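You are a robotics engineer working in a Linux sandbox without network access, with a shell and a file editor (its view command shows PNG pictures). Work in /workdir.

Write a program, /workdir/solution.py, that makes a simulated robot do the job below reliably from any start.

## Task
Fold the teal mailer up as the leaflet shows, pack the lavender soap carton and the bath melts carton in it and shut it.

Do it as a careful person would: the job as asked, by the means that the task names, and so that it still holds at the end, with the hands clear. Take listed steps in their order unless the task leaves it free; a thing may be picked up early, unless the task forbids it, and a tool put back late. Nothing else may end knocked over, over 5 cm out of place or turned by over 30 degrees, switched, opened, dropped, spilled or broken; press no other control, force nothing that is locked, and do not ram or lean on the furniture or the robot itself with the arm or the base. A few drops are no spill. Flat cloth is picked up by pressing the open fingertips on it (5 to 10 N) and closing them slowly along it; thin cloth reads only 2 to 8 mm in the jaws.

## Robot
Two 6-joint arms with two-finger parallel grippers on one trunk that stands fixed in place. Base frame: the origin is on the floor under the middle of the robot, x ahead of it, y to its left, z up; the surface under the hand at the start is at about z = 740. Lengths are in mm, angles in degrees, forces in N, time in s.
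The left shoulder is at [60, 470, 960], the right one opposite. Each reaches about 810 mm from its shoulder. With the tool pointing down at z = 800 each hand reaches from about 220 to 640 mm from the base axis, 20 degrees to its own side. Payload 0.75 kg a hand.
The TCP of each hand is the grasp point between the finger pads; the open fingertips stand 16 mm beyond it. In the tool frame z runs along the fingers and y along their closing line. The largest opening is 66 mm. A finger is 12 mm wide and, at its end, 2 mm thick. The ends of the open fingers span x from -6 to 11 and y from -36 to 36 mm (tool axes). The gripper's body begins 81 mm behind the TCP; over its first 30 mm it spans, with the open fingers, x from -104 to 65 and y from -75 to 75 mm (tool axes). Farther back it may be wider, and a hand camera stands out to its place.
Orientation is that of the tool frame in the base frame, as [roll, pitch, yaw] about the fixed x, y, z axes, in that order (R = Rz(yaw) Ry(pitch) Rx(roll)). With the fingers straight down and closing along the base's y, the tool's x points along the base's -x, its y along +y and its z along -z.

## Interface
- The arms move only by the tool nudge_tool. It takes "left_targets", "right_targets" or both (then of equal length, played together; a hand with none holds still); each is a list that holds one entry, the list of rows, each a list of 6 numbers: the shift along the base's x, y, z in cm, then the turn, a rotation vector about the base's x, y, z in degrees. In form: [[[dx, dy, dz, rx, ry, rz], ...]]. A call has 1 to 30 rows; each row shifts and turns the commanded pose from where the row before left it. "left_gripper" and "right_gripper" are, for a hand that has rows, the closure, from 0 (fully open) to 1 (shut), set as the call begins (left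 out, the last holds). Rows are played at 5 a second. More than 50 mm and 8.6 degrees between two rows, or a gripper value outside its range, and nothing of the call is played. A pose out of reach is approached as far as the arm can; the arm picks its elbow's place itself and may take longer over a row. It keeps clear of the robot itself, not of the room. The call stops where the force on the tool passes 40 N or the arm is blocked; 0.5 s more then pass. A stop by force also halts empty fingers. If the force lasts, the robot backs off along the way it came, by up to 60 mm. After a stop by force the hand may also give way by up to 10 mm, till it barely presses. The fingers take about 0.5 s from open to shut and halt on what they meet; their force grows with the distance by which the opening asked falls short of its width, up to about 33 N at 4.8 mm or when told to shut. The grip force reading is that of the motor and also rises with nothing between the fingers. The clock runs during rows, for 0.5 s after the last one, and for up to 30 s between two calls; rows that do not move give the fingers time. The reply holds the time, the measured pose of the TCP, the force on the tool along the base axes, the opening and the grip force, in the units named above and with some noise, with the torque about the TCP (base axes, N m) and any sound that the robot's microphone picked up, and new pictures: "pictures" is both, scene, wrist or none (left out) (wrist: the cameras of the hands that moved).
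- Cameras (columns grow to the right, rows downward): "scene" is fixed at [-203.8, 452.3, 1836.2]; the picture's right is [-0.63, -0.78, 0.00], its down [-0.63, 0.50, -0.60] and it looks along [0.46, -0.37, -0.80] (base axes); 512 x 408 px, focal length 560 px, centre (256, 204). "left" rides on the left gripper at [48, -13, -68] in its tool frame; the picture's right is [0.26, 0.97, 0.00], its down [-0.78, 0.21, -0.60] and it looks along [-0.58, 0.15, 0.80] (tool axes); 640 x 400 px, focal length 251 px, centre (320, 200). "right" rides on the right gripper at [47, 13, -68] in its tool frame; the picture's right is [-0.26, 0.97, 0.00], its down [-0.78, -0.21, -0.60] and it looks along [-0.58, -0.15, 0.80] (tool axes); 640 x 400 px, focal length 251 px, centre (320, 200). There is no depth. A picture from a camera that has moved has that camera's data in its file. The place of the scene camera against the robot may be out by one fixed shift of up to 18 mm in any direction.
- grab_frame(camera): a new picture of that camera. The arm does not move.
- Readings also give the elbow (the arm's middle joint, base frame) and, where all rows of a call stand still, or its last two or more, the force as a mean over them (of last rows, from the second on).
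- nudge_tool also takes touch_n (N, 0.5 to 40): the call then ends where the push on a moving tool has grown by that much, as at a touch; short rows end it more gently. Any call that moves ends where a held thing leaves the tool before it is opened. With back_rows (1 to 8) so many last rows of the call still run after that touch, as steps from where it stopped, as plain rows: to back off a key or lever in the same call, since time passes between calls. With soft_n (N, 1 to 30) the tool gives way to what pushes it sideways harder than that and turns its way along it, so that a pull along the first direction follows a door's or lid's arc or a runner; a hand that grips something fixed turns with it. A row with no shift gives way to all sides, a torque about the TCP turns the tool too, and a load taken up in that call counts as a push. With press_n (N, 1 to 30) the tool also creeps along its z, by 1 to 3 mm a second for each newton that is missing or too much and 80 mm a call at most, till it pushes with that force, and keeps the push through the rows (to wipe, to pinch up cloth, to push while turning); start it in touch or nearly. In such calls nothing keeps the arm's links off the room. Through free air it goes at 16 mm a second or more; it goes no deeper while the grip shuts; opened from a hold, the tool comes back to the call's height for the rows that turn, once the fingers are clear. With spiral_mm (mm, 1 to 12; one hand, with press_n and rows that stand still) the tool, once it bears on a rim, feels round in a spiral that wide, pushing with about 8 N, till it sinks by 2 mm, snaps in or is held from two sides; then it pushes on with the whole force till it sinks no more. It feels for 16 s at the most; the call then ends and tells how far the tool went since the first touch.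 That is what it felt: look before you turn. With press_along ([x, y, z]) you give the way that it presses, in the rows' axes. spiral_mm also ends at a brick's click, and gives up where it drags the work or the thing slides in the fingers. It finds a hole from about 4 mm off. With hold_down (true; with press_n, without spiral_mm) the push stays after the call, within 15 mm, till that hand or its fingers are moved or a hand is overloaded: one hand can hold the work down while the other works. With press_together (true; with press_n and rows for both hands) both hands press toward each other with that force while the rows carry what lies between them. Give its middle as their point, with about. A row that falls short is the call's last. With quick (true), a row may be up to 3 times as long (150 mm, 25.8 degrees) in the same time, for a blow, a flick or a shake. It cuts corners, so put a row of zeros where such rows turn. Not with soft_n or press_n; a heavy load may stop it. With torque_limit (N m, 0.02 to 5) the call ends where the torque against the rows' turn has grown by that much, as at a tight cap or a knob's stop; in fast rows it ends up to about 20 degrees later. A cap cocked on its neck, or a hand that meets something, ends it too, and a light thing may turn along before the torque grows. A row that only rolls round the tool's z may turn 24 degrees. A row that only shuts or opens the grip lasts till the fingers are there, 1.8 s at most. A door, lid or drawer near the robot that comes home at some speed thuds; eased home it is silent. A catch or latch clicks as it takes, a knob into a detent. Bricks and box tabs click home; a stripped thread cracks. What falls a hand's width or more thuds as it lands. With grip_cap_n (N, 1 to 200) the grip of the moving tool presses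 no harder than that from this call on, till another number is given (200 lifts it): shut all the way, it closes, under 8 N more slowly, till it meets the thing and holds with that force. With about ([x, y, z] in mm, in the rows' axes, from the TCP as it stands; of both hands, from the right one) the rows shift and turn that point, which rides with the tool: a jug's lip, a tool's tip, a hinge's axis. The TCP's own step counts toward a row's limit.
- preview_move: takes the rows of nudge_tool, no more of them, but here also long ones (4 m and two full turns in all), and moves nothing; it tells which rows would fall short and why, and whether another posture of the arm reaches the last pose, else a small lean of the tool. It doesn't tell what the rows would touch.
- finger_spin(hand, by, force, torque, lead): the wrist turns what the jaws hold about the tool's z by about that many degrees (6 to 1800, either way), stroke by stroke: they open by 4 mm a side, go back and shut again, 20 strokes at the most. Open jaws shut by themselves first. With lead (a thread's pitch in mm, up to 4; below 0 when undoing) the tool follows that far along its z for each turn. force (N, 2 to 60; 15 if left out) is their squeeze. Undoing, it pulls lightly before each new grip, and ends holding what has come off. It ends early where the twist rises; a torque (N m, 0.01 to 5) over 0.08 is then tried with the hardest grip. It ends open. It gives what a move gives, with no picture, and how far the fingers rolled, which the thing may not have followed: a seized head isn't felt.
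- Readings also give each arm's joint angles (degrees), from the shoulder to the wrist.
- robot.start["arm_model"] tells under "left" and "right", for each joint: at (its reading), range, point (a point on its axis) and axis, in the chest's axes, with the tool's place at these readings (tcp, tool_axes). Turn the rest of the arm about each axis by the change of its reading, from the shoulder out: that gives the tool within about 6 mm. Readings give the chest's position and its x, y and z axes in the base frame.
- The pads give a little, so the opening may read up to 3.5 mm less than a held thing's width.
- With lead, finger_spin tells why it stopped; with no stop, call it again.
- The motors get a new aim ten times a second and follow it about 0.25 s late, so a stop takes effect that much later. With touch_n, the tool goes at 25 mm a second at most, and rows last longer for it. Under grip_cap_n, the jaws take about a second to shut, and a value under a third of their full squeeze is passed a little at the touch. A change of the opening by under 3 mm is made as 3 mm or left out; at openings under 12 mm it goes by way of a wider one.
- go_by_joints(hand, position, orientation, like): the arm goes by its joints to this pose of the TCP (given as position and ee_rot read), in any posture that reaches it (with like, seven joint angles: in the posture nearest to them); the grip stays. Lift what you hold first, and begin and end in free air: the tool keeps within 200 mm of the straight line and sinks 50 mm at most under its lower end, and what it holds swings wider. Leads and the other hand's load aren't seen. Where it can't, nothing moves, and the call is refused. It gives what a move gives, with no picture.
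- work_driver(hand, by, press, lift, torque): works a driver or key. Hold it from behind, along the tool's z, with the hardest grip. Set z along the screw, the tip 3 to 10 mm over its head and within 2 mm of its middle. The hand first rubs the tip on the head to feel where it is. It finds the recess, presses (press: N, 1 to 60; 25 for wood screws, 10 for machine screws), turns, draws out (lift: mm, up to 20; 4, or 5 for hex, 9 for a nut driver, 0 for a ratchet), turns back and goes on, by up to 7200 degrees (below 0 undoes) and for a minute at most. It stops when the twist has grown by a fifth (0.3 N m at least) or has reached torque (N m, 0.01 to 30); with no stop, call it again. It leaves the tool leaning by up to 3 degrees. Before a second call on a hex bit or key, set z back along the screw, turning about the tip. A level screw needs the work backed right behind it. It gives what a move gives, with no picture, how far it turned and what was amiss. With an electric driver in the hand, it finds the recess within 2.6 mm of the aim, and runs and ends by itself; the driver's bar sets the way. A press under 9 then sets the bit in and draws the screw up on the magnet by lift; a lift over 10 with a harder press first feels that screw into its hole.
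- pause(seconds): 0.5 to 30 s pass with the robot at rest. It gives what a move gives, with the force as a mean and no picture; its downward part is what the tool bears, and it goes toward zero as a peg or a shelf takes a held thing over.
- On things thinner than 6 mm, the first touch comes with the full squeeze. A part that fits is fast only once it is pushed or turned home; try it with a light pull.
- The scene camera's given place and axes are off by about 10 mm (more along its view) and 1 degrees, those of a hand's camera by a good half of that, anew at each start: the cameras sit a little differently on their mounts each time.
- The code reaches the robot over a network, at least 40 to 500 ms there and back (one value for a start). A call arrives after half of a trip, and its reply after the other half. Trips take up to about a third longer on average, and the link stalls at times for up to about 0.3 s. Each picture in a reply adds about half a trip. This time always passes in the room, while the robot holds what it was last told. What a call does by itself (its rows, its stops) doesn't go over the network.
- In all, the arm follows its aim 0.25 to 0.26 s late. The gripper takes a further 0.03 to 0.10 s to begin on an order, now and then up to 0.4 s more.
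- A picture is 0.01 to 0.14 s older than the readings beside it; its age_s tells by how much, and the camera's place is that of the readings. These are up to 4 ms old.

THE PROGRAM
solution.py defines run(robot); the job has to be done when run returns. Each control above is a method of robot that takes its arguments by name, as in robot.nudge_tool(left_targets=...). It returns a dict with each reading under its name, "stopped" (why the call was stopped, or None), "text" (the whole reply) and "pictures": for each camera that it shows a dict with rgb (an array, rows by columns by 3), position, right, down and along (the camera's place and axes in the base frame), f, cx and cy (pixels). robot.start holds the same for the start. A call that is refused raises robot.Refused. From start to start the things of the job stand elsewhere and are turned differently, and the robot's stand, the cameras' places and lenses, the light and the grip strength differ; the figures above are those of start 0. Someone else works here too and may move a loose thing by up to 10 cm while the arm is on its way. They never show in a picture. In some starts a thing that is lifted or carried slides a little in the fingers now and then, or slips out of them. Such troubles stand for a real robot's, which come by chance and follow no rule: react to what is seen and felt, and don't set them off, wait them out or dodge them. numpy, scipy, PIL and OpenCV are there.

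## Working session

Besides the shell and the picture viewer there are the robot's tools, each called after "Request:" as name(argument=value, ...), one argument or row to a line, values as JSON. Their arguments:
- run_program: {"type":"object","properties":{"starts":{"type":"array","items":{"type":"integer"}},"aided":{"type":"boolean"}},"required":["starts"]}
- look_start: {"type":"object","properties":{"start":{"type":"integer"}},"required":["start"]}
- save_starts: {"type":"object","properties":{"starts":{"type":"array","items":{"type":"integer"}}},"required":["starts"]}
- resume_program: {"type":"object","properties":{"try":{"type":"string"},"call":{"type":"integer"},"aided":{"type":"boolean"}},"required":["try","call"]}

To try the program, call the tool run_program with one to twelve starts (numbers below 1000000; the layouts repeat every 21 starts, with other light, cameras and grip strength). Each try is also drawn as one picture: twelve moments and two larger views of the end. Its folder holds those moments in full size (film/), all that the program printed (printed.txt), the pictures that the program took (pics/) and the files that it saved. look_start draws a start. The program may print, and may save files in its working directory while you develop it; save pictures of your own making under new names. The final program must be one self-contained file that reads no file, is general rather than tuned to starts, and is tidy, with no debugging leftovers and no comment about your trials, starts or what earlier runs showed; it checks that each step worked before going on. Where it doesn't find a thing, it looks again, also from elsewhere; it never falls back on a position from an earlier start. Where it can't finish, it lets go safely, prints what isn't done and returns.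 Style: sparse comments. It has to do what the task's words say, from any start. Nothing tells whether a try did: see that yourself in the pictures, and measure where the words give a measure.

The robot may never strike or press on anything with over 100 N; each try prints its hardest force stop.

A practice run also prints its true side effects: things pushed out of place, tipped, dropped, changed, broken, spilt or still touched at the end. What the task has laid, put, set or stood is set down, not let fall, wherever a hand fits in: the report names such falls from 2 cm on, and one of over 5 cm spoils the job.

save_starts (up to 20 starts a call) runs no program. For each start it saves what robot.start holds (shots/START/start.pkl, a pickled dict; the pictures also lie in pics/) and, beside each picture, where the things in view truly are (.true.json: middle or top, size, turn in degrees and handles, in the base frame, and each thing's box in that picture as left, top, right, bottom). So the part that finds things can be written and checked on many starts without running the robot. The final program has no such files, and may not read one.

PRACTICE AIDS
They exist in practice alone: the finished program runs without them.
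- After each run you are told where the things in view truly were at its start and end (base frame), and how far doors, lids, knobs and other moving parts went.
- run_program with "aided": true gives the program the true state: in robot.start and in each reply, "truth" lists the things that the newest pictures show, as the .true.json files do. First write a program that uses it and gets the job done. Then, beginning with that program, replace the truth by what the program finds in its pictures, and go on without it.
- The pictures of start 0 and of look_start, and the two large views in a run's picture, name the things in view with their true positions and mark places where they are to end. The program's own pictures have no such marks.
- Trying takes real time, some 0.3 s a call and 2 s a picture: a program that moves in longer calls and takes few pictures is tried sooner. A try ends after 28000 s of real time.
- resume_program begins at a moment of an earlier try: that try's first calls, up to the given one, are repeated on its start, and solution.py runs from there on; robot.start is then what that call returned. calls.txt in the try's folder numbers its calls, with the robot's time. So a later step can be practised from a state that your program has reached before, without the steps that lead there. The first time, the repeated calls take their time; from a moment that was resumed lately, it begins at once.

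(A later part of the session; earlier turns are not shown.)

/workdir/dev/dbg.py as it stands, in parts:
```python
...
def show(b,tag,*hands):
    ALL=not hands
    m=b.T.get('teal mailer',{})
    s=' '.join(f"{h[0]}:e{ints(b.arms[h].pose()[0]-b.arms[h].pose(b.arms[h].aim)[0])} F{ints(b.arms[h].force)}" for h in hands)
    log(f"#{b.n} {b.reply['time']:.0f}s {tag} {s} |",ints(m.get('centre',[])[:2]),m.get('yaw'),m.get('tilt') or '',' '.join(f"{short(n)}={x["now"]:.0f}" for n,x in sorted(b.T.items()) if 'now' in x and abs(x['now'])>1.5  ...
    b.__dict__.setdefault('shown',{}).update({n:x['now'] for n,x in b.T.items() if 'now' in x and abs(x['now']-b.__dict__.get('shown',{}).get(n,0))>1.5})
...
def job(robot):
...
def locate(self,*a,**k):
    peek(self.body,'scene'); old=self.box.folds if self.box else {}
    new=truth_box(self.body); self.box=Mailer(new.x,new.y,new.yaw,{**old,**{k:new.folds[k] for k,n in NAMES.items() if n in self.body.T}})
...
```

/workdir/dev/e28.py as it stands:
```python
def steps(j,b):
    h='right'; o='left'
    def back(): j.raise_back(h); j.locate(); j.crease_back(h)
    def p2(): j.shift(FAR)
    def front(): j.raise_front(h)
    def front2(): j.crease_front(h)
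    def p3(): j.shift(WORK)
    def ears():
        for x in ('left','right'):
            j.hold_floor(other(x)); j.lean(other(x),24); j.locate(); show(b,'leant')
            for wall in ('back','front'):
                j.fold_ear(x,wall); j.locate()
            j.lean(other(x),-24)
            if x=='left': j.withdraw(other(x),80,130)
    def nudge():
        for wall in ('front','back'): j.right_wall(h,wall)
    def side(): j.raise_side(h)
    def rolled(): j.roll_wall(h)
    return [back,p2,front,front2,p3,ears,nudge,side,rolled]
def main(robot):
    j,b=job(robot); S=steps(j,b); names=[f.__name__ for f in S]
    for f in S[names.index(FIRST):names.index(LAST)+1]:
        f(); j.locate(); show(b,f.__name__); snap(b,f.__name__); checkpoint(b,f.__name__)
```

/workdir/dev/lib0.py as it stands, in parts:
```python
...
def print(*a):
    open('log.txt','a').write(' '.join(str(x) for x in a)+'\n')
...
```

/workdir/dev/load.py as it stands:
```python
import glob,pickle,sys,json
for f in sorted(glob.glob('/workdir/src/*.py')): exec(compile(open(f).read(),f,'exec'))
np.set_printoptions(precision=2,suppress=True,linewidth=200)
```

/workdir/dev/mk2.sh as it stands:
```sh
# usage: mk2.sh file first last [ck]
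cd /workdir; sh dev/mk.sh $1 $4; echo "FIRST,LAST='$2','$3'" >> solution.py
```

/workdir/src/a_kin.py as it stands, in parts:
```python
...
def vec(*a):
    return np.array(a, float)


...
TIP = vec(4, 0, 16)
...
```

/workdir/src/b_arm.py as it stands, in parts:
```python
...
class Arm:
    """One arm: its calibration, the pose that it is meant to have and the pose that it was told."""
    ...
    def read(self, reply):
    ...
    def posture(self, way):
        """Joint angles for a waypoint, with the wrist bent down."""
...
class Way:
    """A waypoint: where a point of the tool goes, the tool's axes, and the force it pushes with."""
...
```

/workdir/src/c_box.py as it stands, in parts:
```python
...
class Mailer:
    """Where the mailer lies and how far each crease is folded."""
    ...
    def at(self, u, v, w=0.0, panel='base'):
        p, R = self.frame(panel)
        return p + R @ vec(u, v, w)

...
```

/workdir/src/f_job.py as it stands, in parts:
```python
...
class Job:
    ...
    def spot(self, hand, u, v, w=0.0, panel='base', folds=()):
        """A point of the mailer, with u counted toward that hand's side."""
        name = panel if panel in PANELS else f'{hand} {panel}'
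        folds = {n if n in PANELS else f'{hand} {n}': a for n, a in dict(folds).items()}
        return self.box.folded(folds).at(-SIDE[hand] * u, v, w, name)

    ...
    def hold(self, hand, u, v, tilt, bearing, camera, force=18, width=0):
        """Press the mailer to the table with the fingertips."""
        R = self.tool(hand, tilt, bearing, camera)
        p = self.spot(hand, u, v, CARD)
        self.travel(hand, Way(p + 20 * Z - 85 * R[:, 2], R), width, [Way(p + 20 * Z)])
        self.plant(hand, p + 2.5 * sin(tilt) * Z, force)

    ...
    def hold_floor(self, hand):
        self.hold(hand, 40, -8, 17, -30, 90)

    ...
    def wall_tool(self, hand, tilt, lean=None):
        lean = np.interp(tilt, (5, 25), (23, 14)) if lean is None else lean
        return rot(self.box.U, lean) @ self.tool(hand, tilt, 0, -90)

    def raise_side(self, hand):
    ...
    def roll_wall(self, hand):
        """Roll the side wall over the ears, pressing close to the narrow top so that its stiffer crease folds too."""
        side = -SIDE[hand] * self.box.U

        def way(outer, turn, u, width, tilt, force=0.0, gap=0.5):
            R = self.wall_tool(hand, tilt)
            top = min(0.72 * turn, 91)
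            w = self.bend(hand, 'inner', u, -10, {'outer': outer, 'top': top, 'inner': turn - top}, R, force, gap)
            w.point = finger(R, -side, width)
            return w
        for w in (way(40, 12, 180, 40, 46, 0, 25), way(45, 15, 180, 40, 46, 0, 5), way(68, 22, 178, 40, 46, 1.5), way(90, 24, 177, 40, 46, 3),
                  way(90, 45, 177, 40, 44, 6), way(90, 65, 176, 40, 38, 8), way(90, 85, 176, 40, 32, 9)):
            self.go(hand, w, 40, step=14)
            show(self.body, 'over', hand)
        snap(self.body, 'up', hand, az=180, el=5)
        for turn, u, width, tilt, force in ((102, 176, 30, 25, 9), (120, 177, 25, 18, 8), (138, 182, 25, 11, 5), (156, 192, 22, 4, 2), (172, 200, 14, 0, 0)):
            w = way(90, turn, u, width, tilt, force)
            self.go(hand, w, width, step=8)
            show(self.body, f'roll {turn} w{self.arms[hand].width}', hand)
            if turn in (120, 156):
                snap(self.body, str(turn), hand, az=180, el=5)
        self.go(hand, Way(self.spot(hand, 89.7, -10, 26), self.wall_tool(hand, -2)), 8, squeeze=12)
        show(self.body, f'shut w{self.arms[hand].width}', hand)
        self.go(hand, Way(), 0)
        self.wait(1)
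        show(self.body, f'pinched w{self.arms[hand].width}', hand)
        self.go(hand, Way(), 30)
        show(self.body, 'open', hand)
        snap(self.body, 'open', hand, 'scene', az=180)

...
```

```bash
cd /workdir; cat src/a_kin.py dev/dbg.py dev/mock.py dev/mk.sh dev/last.sh
```

```text
import re

import cv2
import numpy as np
from scipy.ndimage import map_coordinates
from scipy.spatial.transform import Rotation

HANDS = ('left', 'right')
SIDE = {'left': 1.0, 'right': -1.0}
X, Y, Z = np.eye(3)
TABLE = 740.0


class Failed(Exception):
    """A step cannot be done."""


def vec(*a):
    return np.array(a, float)


def unit(v):
    return np.asarray(v, float) / np.linalg.norm(v)


def exp_rot(w):
    a = np.sqrt(w[0] ** 2 + w[1] ** 2 + w[2] ** 2)
    if a < 1e-12:
        return np.eye(3)
    k = np.array([[0, -w[2], w[1]], [w[2], 0, -w[0]], [-w[1], w[0], 0]]) / a
    return np.eye(3) + np.sin(a) * k + (1 - np.cos(a)) * k @ k


def log_rot(R):
    w = vec(R[2, 1] - R[1, 2], R[0, 2] - R[2, 0], R[1, 0] - R[0, 1]) / 2
    s, c = np.sqrt(w @ w), (np.trace(R) - 1) / 2
    if c < -0.9:
        return Rotation.from_matrix(R).as_rotvec()
    return w * np.arctan2(s, c) / s if s > 1e-12 else w


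def rot(axis, degrees):
    return exp_rot(unit(axis) * np.radians(degrees))


def cross(a, b):
    return a[..., [1, 2, 0]] * b[..., [2, 0, 1]] - a[..., [2, 0, 1]] * b[..., [1, 2, 0]]


def wrap(degrees):
    return (degrees + 180) % 360 - 180


# ---------------------------------------------------------------- arm model

Q_LOW = vec(-175, -104, 2, -175, -105, -175)
Q_HIGH = vec(175, 70, 178, 175, 126, 175)
LINKS = np.array([[0, 0, 48.05], [59.55, 0, 300], [200, 0, 0], [100, 0, 0], [104.74, 0, 0], [95, 0, 0]])
FLANGE = np.array([[0, 0, 1], [0, 1, 0], [-1, 0, 0.0]])
MASSES = ((1, 0.8, (20, 0, 220)), (2, 0.79, (105, 0, 0)), (3, 0.32, (51, 0, 0)),
          (4, 0.41, (47, 0, 10)), (5, 0.75, (15, 0, 10)))
TIP = vec(4, 0, 16)


def chain(hand, q):
    """TCP, tool axes, and each joint's point, axis and link frame."""
    s = SIDE[hand]
    p, R = vec(60, 470 * s, 911.95), np.eye(3)
    points, axes, frames = [], [], []
    for k, sign, a, link in zip((2, 1, 1, 0, 1, 0), (-s, 1, 1, -s, 1, -s), np.radians(q - vec(0, 0, 90, 0, 0, 0)), LINKS):
        points.append(p)
        axes.append(R[:, k] * sign)
        i, j, M = (k + 1) % 3, (k + 2) % 3, np.eye(3)
        M[i, i] = M[j, j] = np.cos(a)
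        M[j, i] = np.sin(sign * a)
        M[i, j] = -M[j, i]
        R = R @ M
        p = p + R @ link
        frames.append(R)
    return p, R @ FLANGE, np.array(points), np.array(axes), frames


def forward(hand, q):
    return chain(hand, q)[:2]


def jacobian(hand, q, point=(0, 0, 0)):
    p, R, points, axes, _ = chain(hand, q)
    return p, R, np.vstack([cross(axes, p + R @ point - points).T, axes.T])


def inverse(hand, p, R, q, margin=0.0, steps=40):
    """Joint angles nearest to q that give the pose, and the error left (mm)."""
    weight = vec(1, 1, 1, 150, 150, 150)
    for _ in range(steps):
        p0, R0, J = jacobian(hand, q)
        e = np.r_[p - p0, log_rot(R @ R0.T)] * weight
        if np.abs(e).max() < 0.02:
            break
        J = J * weight[:, None]
        d = np.degrees(np.linalg.solve(J.T @ J + 20 * np.eye(6), J.T @ e))
        q = np.clip(q + d * min(1, 20 / np.abs(d).max()), Q_LOW + margin, Q_HIGH - margin)
    return q, np.abs(e).max()


def weight_torque(hand, q):
    _, _, points, axes, frames = chain(hand, q)
    torque = np.zeros(6)
    for j, mass, centre in MASSES:
        lever = points[j] + frames[j] @ centre - points[:j + 1]
        torque[:j + 1] += np.sum(axes[:j + 1] * cross(lever, -9.81e-3 * mass * Z), 1)
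    return torque


import pickle, traceback
np.set_printoptions(precision=1,suppress=True,linewidth=200)
LOG=[]
def log(*a):
    open('log.txt','a').write(' '.join(str(x) for x in a)+'\n')
_take=Body.take
KNOWN=('time','left_','right_','chest','left joints','right joints')
def take(self,reply):
    _take(self,reply)
    self.n=getattr(self,'n',-1)+1
    self.T={x['name'].replace('teal mailer ',''):x for x in reply.get('truth',[])}
    extra=[l for l in reply['text'].split('\n') if not l.startswith(KNOWN)]
    if extra and "grown" not in reply["text"]: log('   !',self.n,' / '.join(extra)[:260])
    return reply
Body.take=take
_move=Body.move
def move(self,*a,**k):
    _move(self,*a,**k)
    LOG.append({h:dict(q=r.q,aim=r.aim,told=r.told,push=r.push,slack=r.slack,bias=r.bias,F=r.force,T=self.reply[h+'_torque'],moved=h in k) for h,r in self.arms.items()})
Body.move=move
def short(n): return ''.join(w[0] for w in n.split()).upper()
def show(b,tag,*hands):
    ALL=not hands
    m=b.T.get('teal mailer',{})
    s=' '.join(f"{h[0]}:e{ints(b.arms[h].pose()[0]-b.arms[h].pose(b.arms[h].aim)[0])} F{ints(b.arms[h].force)}" for h in hands)
    log(f"#{b.n} {b.reply['time']:.0f}s {tag} {s} |",ints(m.get('centre',[])[:2]),m.get('yaw'),m.get('tilt') or '',' '.join(f"{short(n)}={x["now"]:.0f}" for n,x in sorted(b.T.items()) if 'now' in x and abs(x['now'])>1.5 and (ALL or abs(x['now']-b.__dict__.setdefault('shown',{}).get(n,0))>1.5)),b.robot.contacts() if type(b.robot).__name__=='Mock' else '')
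    b.__dict__.setdefault('shown',{}).update({n:x['now'] for n,x in b.T.items() if 'now' in x and abs(x['now']-b.__dict__.get('shown',{}).get(n,0))>1.5})
def tool(hand,tilt,az,roll):
    """fingers lean by tilt toward the azimuth az (deg, mirrored for left); roll 0: camera side faces back to the shoulder"""
    s=SIDE[hand]
    return rot(Z,-s*az)@rot(Y,-tilt)@rot(Z,s*roll)@np.diag([-1.,1,-1])
def run(robot):
    try: main(robot)
    except Exception as e:
        log('EXC',repr(e),*[f'{f.name}:{f.lineno}' for f in traceback.extract_tb(e.__traceback__)][1:])
        if type(robot).__name__=='Mock': robot.draw('fail',az=270); robot.draw('fail',az=180)
    pickle.dump(LOG,open('moves.pkl','wb'))
CAL15={'left':([-0.3,-0.1,0.1,1.4,-1.2,-0.2],[-2.8,1.5,-0.7]),'right':([0.9,-0.1,0,-2.9,-0.7,2.1],[-2.9,2.7,-0.3])}
def peek(b,*cams):
    for c in cams: r=b.robot.grab_frame(camera=c); b.n+=1; b.T.update({x['name'].replace('teal mailer ',''):x for x in r.get('truth',[])})
def truth_frame(b):
    m=b.T['teal mailer']; c=vec(m['centre'][0],m['centre'][1],TABLE); R=rot(Z,m['yaw'])
    return (lambda u,v,w=0:c+R@vec(u,v,w)),R
import base64
def checkpoint(b,name,**v):
    pickle.dump(dict(t=b.reply['time'],n=b.n,arms={h:a.__dict__ for h,a in b.arms.items()},v=v),open(name+'.ck','wb')); log('CHECKPOINT',name,b.n,b.reply['time'])
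def restore(robot):
    d=pickle.loads(base64.b64decode(STATE)); b=Body(robot); b.n=d['n']
    for h in HANDS: b.arms[h].__dict__.update(d['arms'][h])
    return b,d['v']
def touch(b,h,p,point=TIP,f=4):
    a=b.arms[h]
    b.move(**{h:Way(p+12*Z,point=point)},step=8); b.settle(h,within=1)
    b.move(**{h:Way(p+5*Z,point=point)},step=3)
    f0=a.force[2]; z=a.pose(point=point)[0][2]; out=[]
    for k in np.arange(3.5,-12,-1.5):
        b.move(**{h:Way(p+k*Z,point=point)})
        z1=a.pose(point=point)[0][2]; out.append(f'{k:.0f}:{z1-p[2]:.1f}/{a.force[2]-f0:.0f}')
        if a.force[2]-f0>f and z-z1<.75: break
        z=z1
    log('touch',h,*out,a.pose(point=point)[0]-p)
    return a.pose(point=point)[0]
NAMES={'front':'front wall','back':'back wall','lid':'lid','tuck':'tuck flap'}
for h in HANDS: NAMES.update({f'{h} outer':f'{h} outer wall',f'{h} top':f'{h} wall top',f'{h} inner':f'{h} inner wall',f'{h} front ear':f'{h} front ear',f'{h} back ear':f'{h} back ear',f'{h} wing':f'{h} lid wing'})
def truth_box(b):
    m=b.T['teal mailer']
    return Mailer(m['centre'][0],m['centre'][1],m['yaw'],{k:b.T[n]['now'] for k,n in NAMES.items() if n in b.T})

def ints(v): return ','.join(str(int(round(x))) for x in v)
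def snap(b,tag='',*cams,**k):
    if type(b.robot).__name__=='Mock': b.robot.draw(tag,**k)
    else: peek(b,*cams)
def begin(robot):
    b=Body(robot)
    for h in HANDS:
        a=b.arms[h]; a.offset,a.shift=map(np.array,CAL15[h])
        b.sync(h,a.solve(vec(340,250*SIDE[h],900),tool(h,10,60,0),vec(40,10,100,0,60,0))[0])
    peek(b,'scene'); return b
def wait(b,t): b.take(b.robot.pause(seconds=t))
def job(robot):
    j=Job(robot); b=j.body
    if 'STATE' in globals():
        d=pickle.loads(base64.b64decode(STATE)); b.n=d['n']
        for h in HANDS: b.arms[h].__dict__.update(d['arms'][h])
    else:
        for h in HANDS:
            a=b.arms[h]; a.offset,a.shift=map(np.array,CAL15[h])
            b.sync(h,a.solve(vec(300,330*SIDE[h],900),tool(h,10,60,0),vec(40,10,100,0,60,0))[0])
    peek(b,'scene'); j.box=truth_box(b); return j,b
def locate(self,*a,**k):
    peek(self.body,'scene'); old=self.box.folds if self.box else {}
    new=truth_box(self.body); self.box=Mailer(new.x,new.y,new.yaw,{**old,**{k:new.folds[k] for k,n in NAMES.items() if n in self.body.T}})
Job.locate=locate

def cheat(j,floor,folds):
    if type(j.robot).__name__=='Mock': j.robot.set_folds(folds)
    return floor

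CARTONS={'left':'lavender soap carton','right':'bath melts carton'}
def truth_carton(b,h):
    c=b.T[CARTONS[h]]; return c['centre'][0],c['centre'][1],c['yaw'],(52,76,19) if h=='left' else (46,70,18)
"""Offline stand-in (my own guess of the physics) for designing motions. usage: python3 dev/mock.py [x y yaw] ; runs solution.py"""
import sys,os,pickle,copy,time,mujoco,numpy as np,cv2
from scipy.spatial import ConvexHull
exec(open('/workdir/dev/load.py').read())
def f(a): return ' '.join('%.6g'%x for x in np.ravel(a))
MESH=[];HULL={}
def geom(name,pts,attr):
    pts=np.array(pts,float); MESH.append(f'<mesh name="{name}" vertex="{f(pts/1000)}"/>'); HULL[name]=pts
    return f'<geom name="{name}" type="mesh" mesh="{name}" {attr}/>'
def boxp(x,y,z): return [(a,b,c) for a in x for b in y for c in z]
def build(x,y,yaw,cartons,mu=1.1,mut=.5):
    MESH.clear(); s=''; act=''; eq=''
    for h in HANDS:
        p,R,pts,axes,_=chain(h,np.zeros(6)); last=np.zeros(3); A=f'contype="{2 if h=="left" else 4}" conaffinity="{1+(4 if h=="left" else 2)}" friction="{mu}" mass="0"'
        for j in range(6):
            K=STIFFNESS[j]*57.3
            s+=f'<body name="{h}{j}" pos="{f((pts[j]-last)/1000)}" gravcomp="1"><inertial pos="0 0 0" mass=".4" diaginertia=".002 .002 .002"/><joint name="{h}{j}" axis="{f(axes[j])}" armature=".05" damping="{K*.08}" frictionloss="{STIFFNESS[j]*(PLAY[j]+3*PLAY_LOADED[j])}" solimpfriction=".99 .999 .001" solreffriction=".004 1"/>'
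            act+=f'<position joint="{h}{j}" kp="{K}"/>'; last=pts[j]
            if j in(1,2,3): s+=geom(f'{h[0]}_link{j}',[e+vec(a,b,c) for e in (np.zeros(3),pts[j+1]-pts[j]) for a,b,c in boxp((-22,22),(-35,35),(-22,22))],A)
        s+=f'<body name="{h}tool" pos="{f((p-last)/1000)}" xyaxes="{f(R[:,0])} {f(R[:,1])}" gravcomp="1">'
        s+=geom(h[0]+'_rail',boxp((-30,33),(-75,75),(-111,-75)),A)+geom(h[0]+'_motor',boxp((-30,30),(-35,35),(-200,-111)),A)+geom(h[0]+'_bracket',boxp((-104,-30),(-23,23),(-140,-81)),A)
        s+=geom(h[0]+'_cam',boxp((33,65),np.array((-25,25))-13*SIDE[h],(-111,-76)),A)
        for g,n in((1,'p'),(-1,'m')):
            s+=f'<body name="{h}f{n}" gravcomp="1"><inertial pos="0 0 0" mass=".08" diaginertia="1e-4 1e-4 1e-4"/><joint name="{h}f{n}" type="slide" axis="0 {g} 0" damping="80" armature=".5"/>'
            s+=geom(f'{h[0]}_tip{n}',boxp((-1,9),(0,2*g),(16,))+boxp((-6,14),(.5*g,6.5*g),(1,)),A)
            s+=geom(f'{h[0]}_finger{n}',boxp((-6,14),(.5*g,6.5*g),(1,))+boxp((-23,29),(2.3*g,22*g),(-50,)),A)+geom(f'{h[0]}_carr{n}',boxp((-23,29),(3*g,25*g),(-50,))+boxp((-23,29),(3*g,42*g),(-81,-100)),A)+'</body>'
            act+=f'<position joint="{h}f{n}" kp="14000" forcerange="-33 33"/>'
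        eq+=f'<joint joint1="{h}fp" joint2="{h}fm" solref=".004 1"/>'
        s+='</body>'*7
    def panel(n,origin):
        parent,at,axis,out=PANELS[n]; o=f'<body name="{n}" pos="{f((at-origin)/1000)}">' if parent else f'<body name="base" pos="{x/1000} {y/1000} .7414" euler="0 0 {yaw}">'
        lim=155
        o+=f'<joint name="{n}" axis="{f(axis)}" range="-30 {lim}" damping=".002" armature="2e-5" solreflimit=".004 1" solimplimit=".99 .999 .001"/>' if parent else '<freejoint/>'
        o+=geom(n,[vec(u,v,w)-at for u,v in out for w in(0,CARD)],f'density="180" friction="{mut}"')
        return o+''.join(panel(c,at) for c in PANELS if PANELS[c][0]==n)+'</body>'
    s+=panel('base',None)
    for n,(cx,cy,cyaw,size) in cartons.items():
        s+=f'<body name="{n}" pos="{cx/1000} {cy/1000} {.74+size[2]/2000}" euler="0 0 {cyaw}"><freejoint/>'+geom(n,boxp(*[(-d/2,d/2) for d in size]),f'mass=".05" friction="{mut}"')+'</body>'
    HULL['table']=np.array(boxp((100,900),(-700,700),(739,740)))
    s+=f'<geom name="table" type="plane" size="2 2 1" pos="0 0 .74" friction="{mut}"/><body name="deck">'+geom('deck',boxp((-100,185),(-400,400),(825,845)),'')+'</body>'
    ex=''.join(f'<exclude body1="{h} outer" body2="{h} inner"/><exclude body1="base" body2="{h} inner"/>' for h in HANDS)
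    for h in HANDS: eq+=''.join(f'<joint name="{h} {n}" joint1="{h} {n}" polycoef="1.5708 0 0 0 0" active="false" solref=".02 1"/>' for n in('outer','top','inner'))
    return mujoco.MjModel.from_xml_string(f'<mujoco><option timestep=".001" integrator="implicitfast" cone="elliptic" impratio="10"/><default><geom solref=".004 1" solimp=".97 .995 .001"/></default><asset>{"".join(MESH)}</asset><worldbody>{s}</worldbody><contact>{ex}</contact><equality>{eq}</equality><actuator>{act}</actuator></mujoco>')
LONG={'front':'front wall','back':'back wall','lid':'lid','tuck':'tuck flap'}
for h in HANDS: LONG.update({f'{h} outer':f'{h} outer wall',f'{h} top':f'{h} wall top',f'{h} inner':f'{h} inner wall',f'{h} front ear':f'{h} front ear',f'{h} back ear':f'{h} back ear',f'{h} wing':f'{h} lid wing'})
class Mock:
    class Refused(Exception): pass
    mock=True
    def __init__(s,x=348,y=19,yaw=-96,cartons={},stiff=1,folds=None,**k):
        s.m=m=build(x,y,yaw,cartons,**k); s.d=d=mujoco.MjData(m); s.cartons=cartons
        s.qa={h:[m.joint(f'{h}{j}').qposadr[0] for j in range(6)] for h in HANDS}; s.names=list(LONG); s.ha=np.array([m.joint(n).qposadr[0] for n in s.names]); s.hj=[m.joint(n).id for n in s.names]
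        s.k=stiff*1e-3*np.array([np.ptp(PANELS[n][3]@np.abs(PANELS[n][2][:2])) for n in s.names]); s.rest=np.zeros(len(s.k)); s.most=s.rest.copy()
        s.cmd={};s.q={};s.lag={};s.w={};s.wl={};s.cap={};s.frames=[];s.seen={}
        for h in HANDS:
            q=vec(41,12,88,0,80,41); s.q[h]=q; s.lag[h]=q.copy(); s.cmd[h]=forward(h,q); d.qpos[s.qa[h]]=np.radians(q); s.w[h]=s.wl[h]=66.
            for n in 'pm': d.qpos[m.joint(f'{h}f{n}').qposadr[0]]=.033
        if folds:
            for h in HANDS:
                q=vec(20,0,100,0,80,20); s.q[h]=q; s.lag[h]=q.copy(); s.cmd[h]=forward(h,q); d.qpos[s.qa[h]]=np.radians(q)
            s.set_folds(folds)
        s.spin(.3); s.start=s.reply()
    def set_folds(s,folds,rest=None):
        for n,a in folds.items():
            i=s.names.index(n); s.d.qpos[s.ha[i]]=np.radians(a); s.rest[i]=(rest or {}).get(n,a); s.most[i]=s.rest[i]/.6
        s.spin(.5); s.start=s.reply()
    def force(s,h):
        i=8*HANDS.index(h); J=jacobian(h,np.degrees(s.d.qpos[s.qa[h]]))[2].copy(); J[:3]/=1000
        d=s.d; t=d.qfrc_constraint.copy(); k=d.efc_type==1; t[d.efc_id[k]]-=.8*d.efc_force[k]
        return np.linalg.solve(J@J.T+1e-6*np.eye(6),J@t[i:i+6])
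    def spin(s,T,goal=None):
        m,d=s.m,s.d; n=int(round(T/.02)); q0=dict(s.q); ft=np.zeros(6)
        for k in range(n):
            for i,h in enumerate(HANDS):
                if goal and h in goal: s.q[h]=q0[h]+(goal[h]-q0[h])*(k+1)/n
                s.lag[h]+=(s.q[h]-s.lag[h])*.02/.12
                if k%5==0: w=weight_torque(h,s.lag[h]); s.cap[h]=SAG*w; m.dof_frictionloss[8*i:8*i+6]=STIFFNESS*(PLAY+PLAY_LOADED*np.abs(w))
                d.ctrl[8*i:8*i+6]=np.radians(s.lag[h]+s.cap[h]); s.wl[h]+=np.clip(s.w[h]-s.wl[h],-2.6,2.6); d.ctrl[8*i+6:8*i+8]=(s.wl[h]-(2 if s.wl[h]<.1 else 0))/2000
            a=np.degrees(d.qpos[s.ha]); s.most=np.maximum(s.most,a)
            s.rest=np.maximum(s.rest,.52*(a-9)); s.rest+=np.maximum(np.minimum(.6*a,a-8)-s.rest,0)*.02/3.5; s.rest=np.minimum(s.rest,a+10+.4*s.most)
            m.qpos_spring[s.ha]=np.radians(s.rest); m.jnt_stiffness[s.hj]=s.k*(.95+.0035*s.most)/np.radians(np.maximum(9,s.most-.52*(s.most-9)))
            mujoco.mj_step(m,d,20)
            for h in HANDS:
                e=[m.equality(f'{h} {x}').id for x in('outer','top','inner')]
                if not d.eq_active[e[0]]:
                    b=d.body(f'{h} inner'); t=d.body('base').xmat.reshape(3,3).T@(b.xpos+b.xmat.reshape(3,3)@vec(-.0635*SIDE[h],0,0)-d.body('base').xpos)*1000
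                    if abs(t[0])>84.5 and t[2]<1.5 and abs(a[s.names.index(h+' outer')]-90)<8: d.eq_active[e]=1; s.sound='click'
            if k%3==0:
                for c in range(d.ncon):
                    g=[m.geom(x).name for x in d.contact[c].geom]
                    if any(x[1]=='_' for x in g) or 'deck' in g:
                        mujoco.mj_contactForce(m,d,c,ft); key='~'.join(sorted(g,key=lambda x:x[1]!='_')); s.seen[key]=max(s.seen.get(key,0),np.linalg.norm(ft[:3]))
            if goal and k%3==0 and max(np.linalg.norm(s.force(h)[:3]) for h in goal)>40: return 'force'
    def reply(s,stopped=None):
        d=s.d; r=dict(time=round(d.time,1),stopped=stopped,text=(stopped or '')+getattr(s,'sound','') or 'time',pictures={}); s.sound=''
        for h in HANDS:
            q=np.degrees(d.qpos[s.qa[h]]); p,R=forward(h,q); F=s.force(h)
            r.update({h+'_position':p,h+'_ee_rot':Rotation.from_matrix(R).as_euler('xyz',degrees=True),h+'_joint angles':np.insert(q,2,0),h+'_force':F[:3],h+'_torque':F[3:],h+'_gripper_width':round(2000*d.joint(h+'fp').qpos[0],1),h+'_grip_force':0})
        def item(n,name): b=d.body(n); R=b.xmat.reshape(3,3); return dict(name=name,centre=list(b.xpos*1000),yaw=round(np.degrees(np.arctan2(R[1,0],R[0,0])),1),tilt=round(np.degrees(np.arccos(min(1,R[2,2])))))
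        r['truth']=[item('base','teal mailer')]+[item(n,n) for n in s.cartons]+[dict(name='teal mailer '+LONG[n],now=np.degrees(d.qpos[a])) for n,a in zip(s.names,s.ha)]
        return r
    def nudge_tool(s,**k):
        rows={h:k[h+'_targets'][0] for h in HANDS if h+'_targets' in k}; stop=None
        for h in rows:
            if h+'_gripper' in k: s.w[h]=66*(1-k[h+'_gripper'])
        for i in range(len(next(iter(rows.values())))):
            goal={}
            for h in rows:
                x=np.array(rows[h][i]); p,R=s.cmd[h]; s.cmd[h]=p+x[:3]*10,exp_rot(np.radians(x[3:]))@R; goal[h]=inverse(h,*s.cmd[h],s.q[h])[0]
            stop=s.spin(.2,goal)
            if stop:
                for h in rows: s.q[h]=np.degrees(s.d.qpos[s.qa[h]]); s.cmd[h]=forward(h,s.q[h])
                break
        s.spin(.6); return s.reply(stop)
    def go_by_joints(s,hand,position,orientation,like):
        s.cmd[hand]=np.array(position),Rotation.from_euler('xyz',orientation,degrees=True).as_matrix()
        s.spin(1.5,{hand:inverse(hand,*s.cmd[hand],np.delete(np.array(like),2))[0]}); s.spin(.6); return s.reply()
    def pause(s,seconds): s.spin(seconds); return s.reply()
    def grab_frame(s,camera): return s.reply()
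    def contacts(s):
        o=' '.join(f'{k}:{v:.0f}' for k,v in s.seen.items() if v>.3 and not ('_tip' in k and v>4 and ('base' in k or 'outer' in k))); s.seen={}; return o
    def draw(s,tag='',az=200,el=30,sc=1.0):
        d=s.d; c=d.body('base').xpos*1000+60*Z; a,e=np.radians([az,el]); back=vec(np.cos(a)*np.cos(e),np.sin(a)*np.cos(e),np.sin(e)); r=unit(np.cross(Z,back)); up=np.cross(back,r)
        W,H=480,340; im=np.full((H,W,3),(200,215,220),'u1'); zb=np.full((H,W),-1e9); yy,xx=np.mgrid[:H,:W]
        for n,pts in HULL.items():
            if n in('table','deck') or 'link1' in n: continue
            b=d.body(s.m.geom(n).bodyid[0]); P=pts@b.xmat.reshape(3,3).T+b.xpos*1000-c; hull=ConvexHull(P); S=np.c_[W/2+sc*P@r,H/2-sc*P@up,P@back]
            col=vec(90,90,200) if n[:2]=='l_' else vec(200,110,90) if n[:2]=='r_' else vec(190,180,40) if n in PANELS else vec(40,200,230)
            for t,eqn in zip(hull.simplices,hull.equations):
                if eqn[:3]@back<.01: continue
                mk=np.zeros((H,W),'u1'); cv2.fillConvexPoly(mk,(S[t,:2]*16).astype('i4'),1,8,4); i=np.nonzero(mk)
                if not len(i[0]): continue
                z=np.clip(np.c_[i[1],i[0],np.ones(len(i[0]))]@np.linalg.lstsq(np.c_[S[t,:2],np.ones(3)],S[t,2],rcond=None)[0],S[t,2].min(),S[t,2].max()); ok=z>zb[i]; i=i[0][ok],i[1][ok]
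                zb[i]=z[ok]; im[i]=col*(.65+.35*eqn[:3]@unit(vec(-.4,.5,.8)))
        cv2.putText(im,tag,(4,14),0,.45,(0,0,0),1); s.frames.append(im)
    def save(s,cols=3):
        fr=s.frames+[s.frames[0]*0]*(-len(s.frames)%cols)
        cv2.imwrite('/workdir/tmp/m.png',np.vstack([np.hstack(fr[i:i+cols]) for i in range(0,len(fr),cols)]))
if __name__=='__main__':
    os.chdir('/workdir/tmp'); open('log.txt','w'); ns={'__name__':'sol'}; exec(compile(open('../solution.py').read(),'solution.py','exec'),ns)
    ns['CAL15']={h:([0.]*6,[0.]*3) for h in HANDS}
    R=Mock(**eval('dict(%s)'%' '.join(sys.argv[1:]))); t=time.time(); ns['run'](R)
    print(open('log.txt').read(),R.contacts(),{h:np.degrees(R.d.qpos[R.qa[h]]).round() for h in HANDS},f'real {time.time()-t:.0f}s')
    if R.frames: R.save()
cd /workdir; cat src/*.py dev/dbg.py "$1" > solution.py
[ -n "$2" ] && python3 -c "
import base64,pickle,sys
d=open('$2','rb').read(); open('solution.py','a').write('\nSTATE=%r\n'%base64.b64encode(d))"
python3 -c "import ast;ast.parse(open('solution.py').read())"
cd /workdir; d=$(ls -d runs/* | tail -1); echo $d; cat $d/log.txt | tail -${1:-60}
```

View /workdir/start0/pics/000_scene.png

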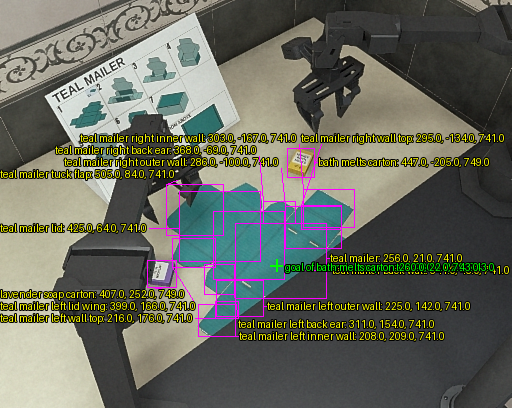

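```bash
cd /workdir; cat > dev/e36.py <<'EOF'
def main(robot):
    j,b=job(robot); h='right'
    j.hold_floor('left'); j.locate()
    j.raise_side(h); j.locate(); j.roll_wall(h); j.locate(); show(b,'end')
EOF
sh dev/mk.sh dev/e36.py; python3 dev/mock.py "x=405,y=0,yaw=-90,stiff=1.2,folds={'back':90,'front':89,'left back ear':82,'left front ear':82,'right back ear':82,'right front ear':82,'lid':5}" 2>&1 | cut -c1-220
```

```text
#15 32s pried 44 slip 1.8 floor 0.4 r:e2,1,-1 F-2,-8,8 | 407,4 -87.4  BW=92 FW=89 LBE=82 LFE=82 L=6 RBE=82 RFE=82 RIW=4 RWT=9 r_tipp~table:15 r_tipp~right inner:9 r_cam~right wing:7
#16 35s eased r:e0,0,0 F3,2,-1 | 407,4 -87.4   r_cam~right wing:10
#18 43s low r:e0,0,0 F-2,-1,2 | 407,5 -87.4  RIW=16 RWT=4 r_tipm~right inner:2
#19 45s up r:e0,0,0 F-2,-1,2 | 407,5 -87.4   
#20 46s up r:e2,-2,-1 F1,-1,-3 | 407,5 -87.4  RIW=19 ROW=5 RWT=6 r_fingerm~right inner:1 r_tipm~right inner:2
#21 47s up r:e3,-3,-2 F4,0,-3 | 408,6 -87.1  BW=90 RIW=21 ROW=19 RWT=8 r_tipm~right inner:2
#22 48s up r:e5,-5,-1 F1,-2,-2 | 408,6 -87.0  BW=88 ROW=36 r_tipm~right inner:4
#23 49s up r:e8,-6,0 F-3,-4,0 | 408,6 -87.0  FW=88 RBE=86 RFE=86 ROW=55 r_tipm~right inner:5
#24 50s up r:e9,-6,1 F-3,-2,1 | 408,6 -87.1  RBE=88 RFE=88 ROW=77 r_tipm~right inner:5
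#26 54s let go r:e0,0,0 F1,0,2 | 407,6 -87.2  RBE=83 RFE=84 RIW=16 ROW=38 RWT=4 r_tipm~right inner:5
#28 56s over r:e0,0,0 F-2,-1,2 | 408,7 -87.1   
#29 58s over r:e0,-1,0 F-1,-1,-2 | 408,7 -87.1  ROW=42 r_fingerp~right inner:0 r_tipp~right inner:1
#30 59s over r:e2,-1,1 F1,-2,-2 | 408,7 -87.2  RBE=87 RFE=87 RIW=19 ROW=68 RWT=6 r_tipp~right inner:4
#31 60s over r:e3,0,2 F1,-5,3 | 407,7 -87.2  RBE=89 RFE=89 RIW=21 ROW=89 r_tipp~right inner:5
#32 61s over r:e2,-1,1 F-7,-5,6 | 407,7 -87.2  RIW=28 RWT=17 r_tipp~right inner:8
#33 62s over r:e1,0,0 F-1,-3,6 | 407,7 -87.3  RIW=30 RWT=37 r_tipp~right inner:9
#34 63s over r:e1,-1,0 F-2,-2,8 | 407,7 -87.3  BW=90 RIW=32 RWT=58 r_tipp~right inner:10
#35 64s roll 102 w30.2 r:e1,-4,-1 F-3,-3,9 | 407,7 -87.3  RIW=34 ROW=86 RWT=78 r_tipp~right inner:9
#36 65s roll 120 w25.3 r:e2,-4,1 F-4,-2,9 | 407,7 -87.3  RIW=37 RWT=86 r_tipp~right inner:10
#37 66s roll 138 w25.2 r:e2,-2,4 F-4,-3,8 | 407,7 -87.3  ROW=88 RWT=95 r_tipp~right inner:10
#38 67s roll 156 w22.3 r:e7,-2,9 F-1,-8,6 | 408,7 -87.0  RIW=49 RWT=99 r_tipp~right inner:10 r_bracket~tuck:12
#39 68s roll 172 w14.7 r:e13,-1,18 F0,-13,10 | 410,8 -85.3  RIW=67 r_bracket~tuck:13 r_tipp~right inner:9 r_bracket~lid:13 r_fingerm~right outer:6
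   ! 40 click
#40 69s shut w10.9 r:e15,1,20 F-10,-12,19 | 411,8 -85.0  BW=88 L=8 RIW=90 RWT=92 r_bracket~lid:14 r_bracket~tuck:14 r_tipp~right inner:19 r_fingerm~right outer:20 r_fingerp~right inner:9
#42 70s pinched w10.6 r:e16,1,19 F2,-13,13 | 411,9 -84.8   r_bracket~lid:13 r_bracket~tuck:16 r_tipp~right inner:29 r_fingerp~right inner:9 r_fingerm~right outer:33
#43 71s open r:e18,-1,19 F-2,-7,17 | 411,9 -84.7  BW=86 L=10 RIW=84 RWT=85 r_bracket~lid:16 r_bracket~tuck:16 r_tipp~right inner:28 r_fingerp~right inner:9 r_fingerm~right outer:31
#44 71s end  | 411,9 -84.7  BW=86 FW=89 LBE=82 LFE=82 L=10 RBE=89 RFE=89 RIW=84 ROW=89 RWT=85 
  {'left': array([  51.,   43.,   86.,    4.,   34., -131.]), 'right': array([ 55.,  38.,  89., -31.,  43.,  77.])} real 16s
```

View /workdir/tmp/m.png

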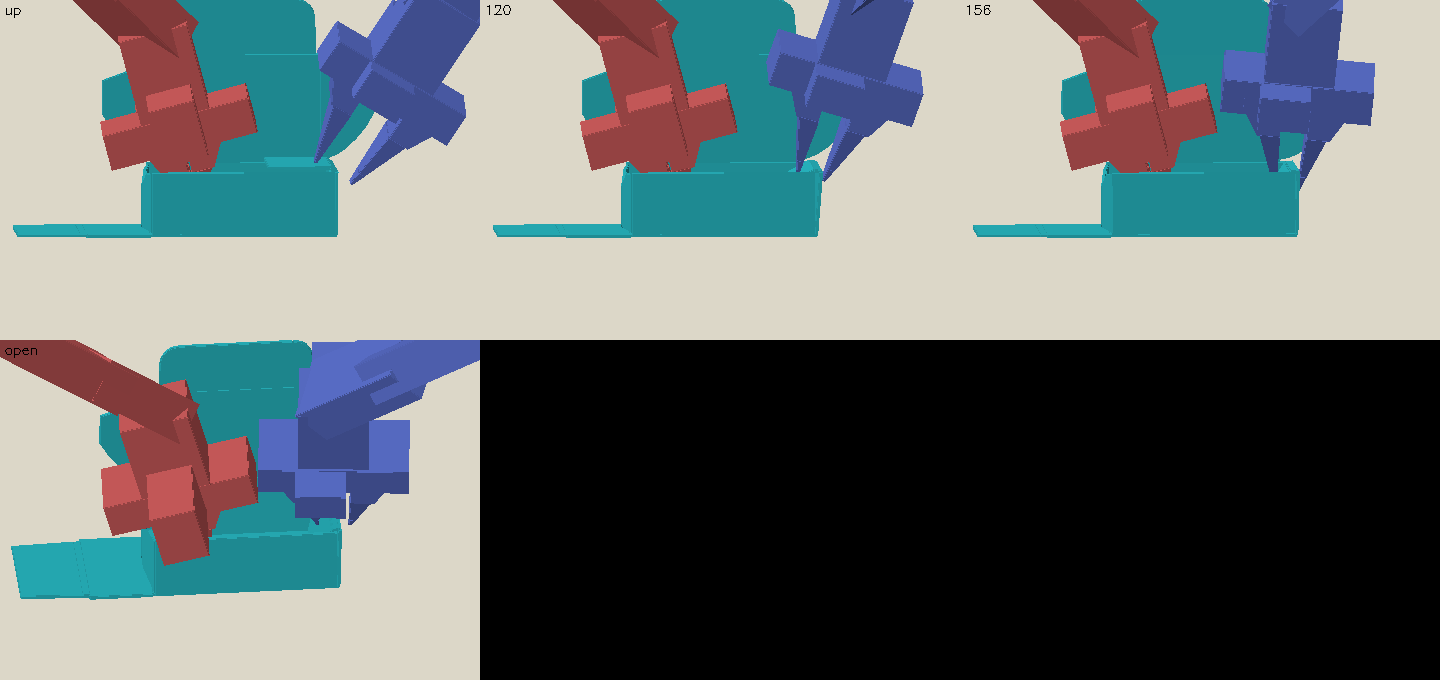

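```bash
cd /workdir; grep -n "CHECKPOINT\|^#.* \(ears\|nudge\|side\|rolled\) " runs/048_start15/log.txt | cut -c1-200; cat > tmp/g.py <<'EOF'
exec(open('/workdir/dev/load.py').read())
np.set_printoptions(precision=0,suppress=True,linewidth=200)
j=Job.__new__(Job); a=Arm('right')
for box in (Mailer(405,0,-90),Mailer(425,15,-90),Mailer(405,0,-105),Mailer(405,0,-75)):
  j.box=box; print(box.x,box.y,box.yaw)
  for tilt,u,z in ((44,98,80),(32,85,70),(25,78,65),(18,76,57),(11,78,48),(4,82,38),(-2,90,28)):
    s=''
    for lean in (10,14,18,22,26,30):
        R=j.wall_tool('right',tilt,lean); p=j.spot('right',u+8,-12,z)
        try: q=a.posture(Way(p,R))
        except Failed: s+='      ---          '; continue
        b=np.array([(p-R@TIP+R@vec(-104,y,-81)-box.at(0,0))@box.R for y in(-23,23)]); b=b[b[:,0].argmin()]
        s+=f' |{q[3]:4.0f}{q[4]:3.0f}{q[5]:4.0f} b{b[0]:4.0f}{b[1]:3.0f}{b[2]:4.0f}'
    print(f'{tilt:3}',s)
EOF
python3 tmp/g.py
```

```text
11:CHECKPOINT front2 170 330.2
14:CHECKPOINT p3 188 360.0
25:#234 486s ears  | 407,-4 -89.0  BW=67 FW=70 LBE=80 LFE=82 RBE=84 RFE=85 
26:CHECKPOINT ears 234 485.6
27:#236 490s nudge r:e-1,-3,-4 F-2,-2,-4 | 407,-4 -89.0  FW=92 
28:#239 500s nudge r:e5,-6,-2 F6,1,-1 | 406,-2 -89.0  BW=89 FW=82 L=3 RLW=15 
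29:#241 502s nudge  | 406,-2 -89.0  BW=86 FW=82 LBE=79 LFE=82 RBE=84 RFE=85 RLW=2 
30:CHECKPOINT nudge 241 502.4
41:#263 547s side  | 406,-2 -89.0  BW=84 FW=81 LBE=79 LFE=82 RBE=84 RFE=85 RIW=18 RWT=4 
42:CHECKPOINT side 263 547.1
58:#285 568s rolled  | 406,1 -89.0  BW=83 FW=82 LBE=79 LFE=82 RBE=89 RFE=89 RIW=87 RLW=2 ROW=88 RWT=68 
59:CHECKPOINT rolled 285 567.9
405 0 -90
 44  |  82 30 -40 b 157 79 183 |  89 28 -49 b 157 72 189 |  98 25 -60 b 157 64 195 | 109 24 -73 b 157 56 200 | 120 24 -86 b 157 47 204 | 132 24 -99 b 157 39 208
 32  |  48 24  -3 b 125 78 182 |  51 19  -7 b 125 70 188 |  57 14 -14 b 125 62 193 |  68 10 -27 b 125 53 198 |  98  6 -58 b 125 44 202 | -29 -6  68 b 125 34 206
 25  |  26 27  21 b 106 77 180 |  23 22  23 b 106 69 186 |  18 16  27 b 106 61 191 |   9 11  35 b 106 52 196 | -13  7  56 b 106 42 200 | -64  5 106 b 106 33 204
 18  |  10 32  37 b  92 77 174 |   4 27  42 b  92 69 180 |  -3 23  49 b  92 60 185 | -14 19  60 b  92 51 190 | -30 16  75 b  92 42 194 | -50 15  95 b  92 32 197
 11  |  -0 38  48 b  82 77 165 |  -6 34  53 b  82 69 171 | -14 31  60 b  82 60 176 | -23 28  69 b  82 51 181 | -34 25  80 b  82 41 185 | -47 24  93 b  82 32 188
  4  |  -7 45  55 b  74 77 154 | -13 42  60 b  74 69 160 | -19 39  67 b  74 60 165 | -27 36  74 b  74 51 170 | -35 34  83 b  74 42 174 | -45 33  92 b  74 32 177
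 -2  | -12 51  59 b  72 78 141 | -17 48  64 b  72 70 147 | -23 45  70 b  72 61 153 | -29 43  77 b  72 52 158 | -36 41  84 b  72 43 162 | -44 40  92 b  72 33 165
425 15 -90
 44  |  77 31 -34 b 157 79 183 |  83 28 -43 b 157 72 189 |  92 25 -53 b 157 64 195 | 102 23 -65 b 157 56 200 | 114 22 -79 b 157 47 204 | 126 23 -93 b 157 39 208
 32  |  43 27   2 b 125 78 182 |  45 22  -1 b 125 70 188 |  48 16  -6 b 125 62 193 |  55 11 -14 b 125 53 198 |  72  7 -32 b 125 44 202 | -54 -4  93 b 125 34 206
 25  |  23 30  23 b 106 77 180 |  20 25  25 b 106 69 186 |  16 19  28 b 106 61 191 |   8 14  35 b 106 52 196 |  -6 10  49 b 106 42 200 | -39  7  81 b 106 33 204
 18  |   9 35  38 b  92 77 174 |   4 30  42 b  92 69 180 |  -2 26  48 b  92 60 185 | -12 22  56 b  92 51 190 | -25 19  69 b  92 42 194 | -42 17  85 b  92 32 197
 11  |   0 42  47 b  82 77 165 |  -5 38  52 b  82 69 171 | -12 34  58 b  82 60 176 | -20 30  66 b  82 51 181 | -30 28  75 b  82 41 185 | -42 26  86 b  82 32 188
  4  |  -7 49  54 b  74 77 154 | -12 45  58 b  74 69 160 | -18 42  64 b  74 60 165 | -25 39  71 b  74 51 170 | -33 37  78 b  74 42 174 | -41 35  87 b  74 32 177
 -2  | -11 55  57 b  72 78 141 | -16 51  62 b  72 70 147 | -21 48  67 b  72 61 153 | -27 45  73 b  72 52 158 | -34 43  80 b  72 43 162 | -41 42  88 b  72 33 165
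405 0 -105
 44  | 116 17 -57 b 157 79 183 | 132 15 -74 b 157 72 189 | 149 15 -92 b 157 64 195 | 165 16-110 b 157 56 200 |  -2-19  56 b 157 47 204 |   8-22  45 b 157 39 208
 32  |  33 12  29 b 125 78 182 |  19  7  43 b 125 70 188 | -20  5  81 b 125 62 193 | 105 -6 -46 b 125 53 198 | -98 10 157 b 125 44 202 |-107 14 165 b 125 34 206
 25  |   6 20  58 b 106 77 180 |  -7 18  70 b 106 69 186 | -23 16  85 b 106 61 191 | -41 16 102 b 106 52 196 | -58 17 118 b 106 42 200 | -71 20 131 b 106 33 204
 18  |  -4 29  68 b  92 77 174 | -13 27  77 b  92 69 180 | -23 26  86 b  92 60 185 | -34 26  97 b  92 51 190 | -45 26 107 b  92 42 194 | -55 28 117 b  92 32 197
 11  |  -8 38  73 b  82 77 165 | -15 37  80 b  82 69 171 | -23 36  87 b  82 60 176 | -31 35  95 b  82 51 181 | -39 36 103 b  82 41 185 | -47 37 110 b  82 32 188
  4  | -11 47  76 b  74 77 154 | -17 46  81 b  74 69 160 | -23 45  87 b  74 60 165 | -29 44  94 b  74 51 170 | -36 44 100 b  74 42 174 | -42 45 106 b  74 32 177
 -2  | -12 54  77 b  72 78 141 | -18 53  82 b  72 70 147 | -23 52  88 b  72 61 153 | -28 51  93 b  72 52 158 | -34 51  99 b  72 43 162 | -39 52 104 b  72 33 165
405 0 -75
 44  |  64 46 -36 b 157 79 183 |  68 43 -43 b 157 72 189 |  73 40 -50 b 157 64 195 |  79 37 -58 b 157 56 200 |  86 36 -68 b 157 47 204 |  94 34 -78 b 157 39 208
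 32  |  45 39 -15 b 125 78 182 |  49 34 -21 b 125 70 188 |  54 29 -27 b 125 62 193 |  61 25 -36 b 125 53 198 |  71 21 -48 b 125 44 202 |  86 18 -64 b 125 34 206
 25  |  32 38  -0 b 106 77 180 |  33 32  -3 b 106 69 186 |  35 27  -7 b 106 61 191 |  39 21 -12 b 106 52 196 |  46 15 -20 b 106 42 200 |  60 10 -35 b 106 33 204
 18  |  18 39  13 b  92 77 174 |  17 33  13 b  92 69 180 |  16 27  13 b  92 60 185 |  14 21  14 b  92 51 190 |  11 15  17 b  92 42 194 |   4  9  23 b  92 32 197
 11  |   7 42  25 b  82 77 165 |   4 36  27 b  82 69 171 |   0 30  30 b  82 60 176 |  -5 25  35 b  82 51 181 | -14 20  43 b  82 41 185 | -28 15  57 b  82 32 188
  4  |  -3 46  34 b  74 77 154 |  -7 41  37 b  74 69 160 | -12 35  42 b  74 60 165 | -18 31  49 b  74 51 170 | -27 26  58 b  74 42 174 | -39 23  70 b  74 32 177
 -2  |  -9 50  40 b  72 78 141 | -14 45  44 b  72 70 147 | -19 40  49 b  72 61 153 | -26 36  56 b  72 52 158 | -34 32  65 b  72 43 162 | -44 29  76 b  72 33 165
```

```bash
cd /workdir; python3 - <<'EOF'
s=open('src/f_job.py').read()
s=s.replace("np.interp(tilt, (5, 25), (23, 14))","np.interp(tilt, (11, 18, 25, 32), (28, 26, 19, 14))")
s=s.replace("self.hold(hand, 40, -8, 17, -30, 90)","self.hold(hand, 46, -8, 18, -30, 90)")
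s=s.replace("self.spot(hand, 89.7, -10, 26)","self.spot(hand, 89.7, -8, 30)")
open('src/f_job.py','w').write(s)
EOF
sh dev/mk.sh dev/e36.py; python3 dev/mock.py "x=405,y=0,yaw=-90,stiff=1.2,folds={'back':90,'front':89,'left back ear':82,'left front ear':82,'right back ear':82,'right front ear':82,'lid':4}" 2>&1 | cut -c1-220 | tail -16
```

```text
#30 58s over r:e2,-1,1 F1,-2,-1 | 407,8 -86.6  RBE=87 RFE=87 RIW=19 ROW=68 RWT=6 r_tipp~right inner:3
#31 60s over r:e3,0,2 F0,-4,2 | 407,8 -86.6  RBE=89 RFE=89 RIW=22 ROW=89 RWT=8 r_tipp~right inner:6
#32 61s over r:e2,-1,1 F-7,-5,6 | 407,8 -86.7  RIW=28 RWT=17 r_tipp~right inner:8
#33 62s over r:e1,0,0 F0,-3,6 | 407,8 -86.7  RIW=30 RWT=37 r_tipp~right inner:9
#34 63s over r:e1,-1,-1 F-2,-2,8 | 407,7 -86.8  BW=90 RIW=32 RWT=59 r_tipp~right inner:10
#35 64s roll 102 w30.2 r:e1,-4,-4 F4,-1,6 | 407,8 -86.8  RIW=34 ROW=85 RWT=87 r_tipp~right inner:10
#36 65s roll 120 w25.3 r:e1,-3,0 F5,1,8 | 407,8 -86.8  RIW=38 r_tipp~right inner:11
#37 66s roll 138 w25.2 r:e2,-2,3 F-4,-2,8 | 407,8 -86.7  RIW=39 ROW=88 RWT=95 r_tipp~right inner:10
#38 67s roll 156 w22.3 r:e4,1,8 F2,-3,5 | 407,8 -86.7  RIW=45 ROW=90 RWT=100 r_tipp~right inner:9 r_tipm~right outer:4
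#39 68s roll 172 w15.1 r:e6,0,15 F-7,-10,17 | 407,8 -86.7  RIW=63 r_tipp~right inner:10
   ! 40 click
#40 68s shut w9.2 r:e4,1,12 F-4,-8,13 | 407,8 -86.6  RIW=89 RWT=92 r_tipp~right inner:10 r_fingerm~right outer:4
#42 70s pinched w8.4 r:e5,1,11 F-6,-8,13 | 407,8 -86.6   r_tipp~right inner:31 r_fingerm~right outer:15
#43 71s open r:e1,1,2 F-1,-2,1 | 407,8 -86.6  RIW=83 ROW=89 RWT=85 r_tipp~right inner:31 r_fingerm~right outer:10
#44 71s end  | 407,8 -86.6  BW=90 FW=89 LBE=82 LFE=82 L=4 RBE=89 RFE=89 RIW=83 ROW=89 RWT=85 
  {'left': array([  51.,   42.,   89.,    5.,   32., -132.]), 'right': array([ 58.,  38.,  92., -38.,  41.,  82.])} real 18s
```

```bash
cd /workdir; sh dev/mk2.sh dev/e28.py back rolled runs/026_start15/p1.ck
```

```text
(no output)
```

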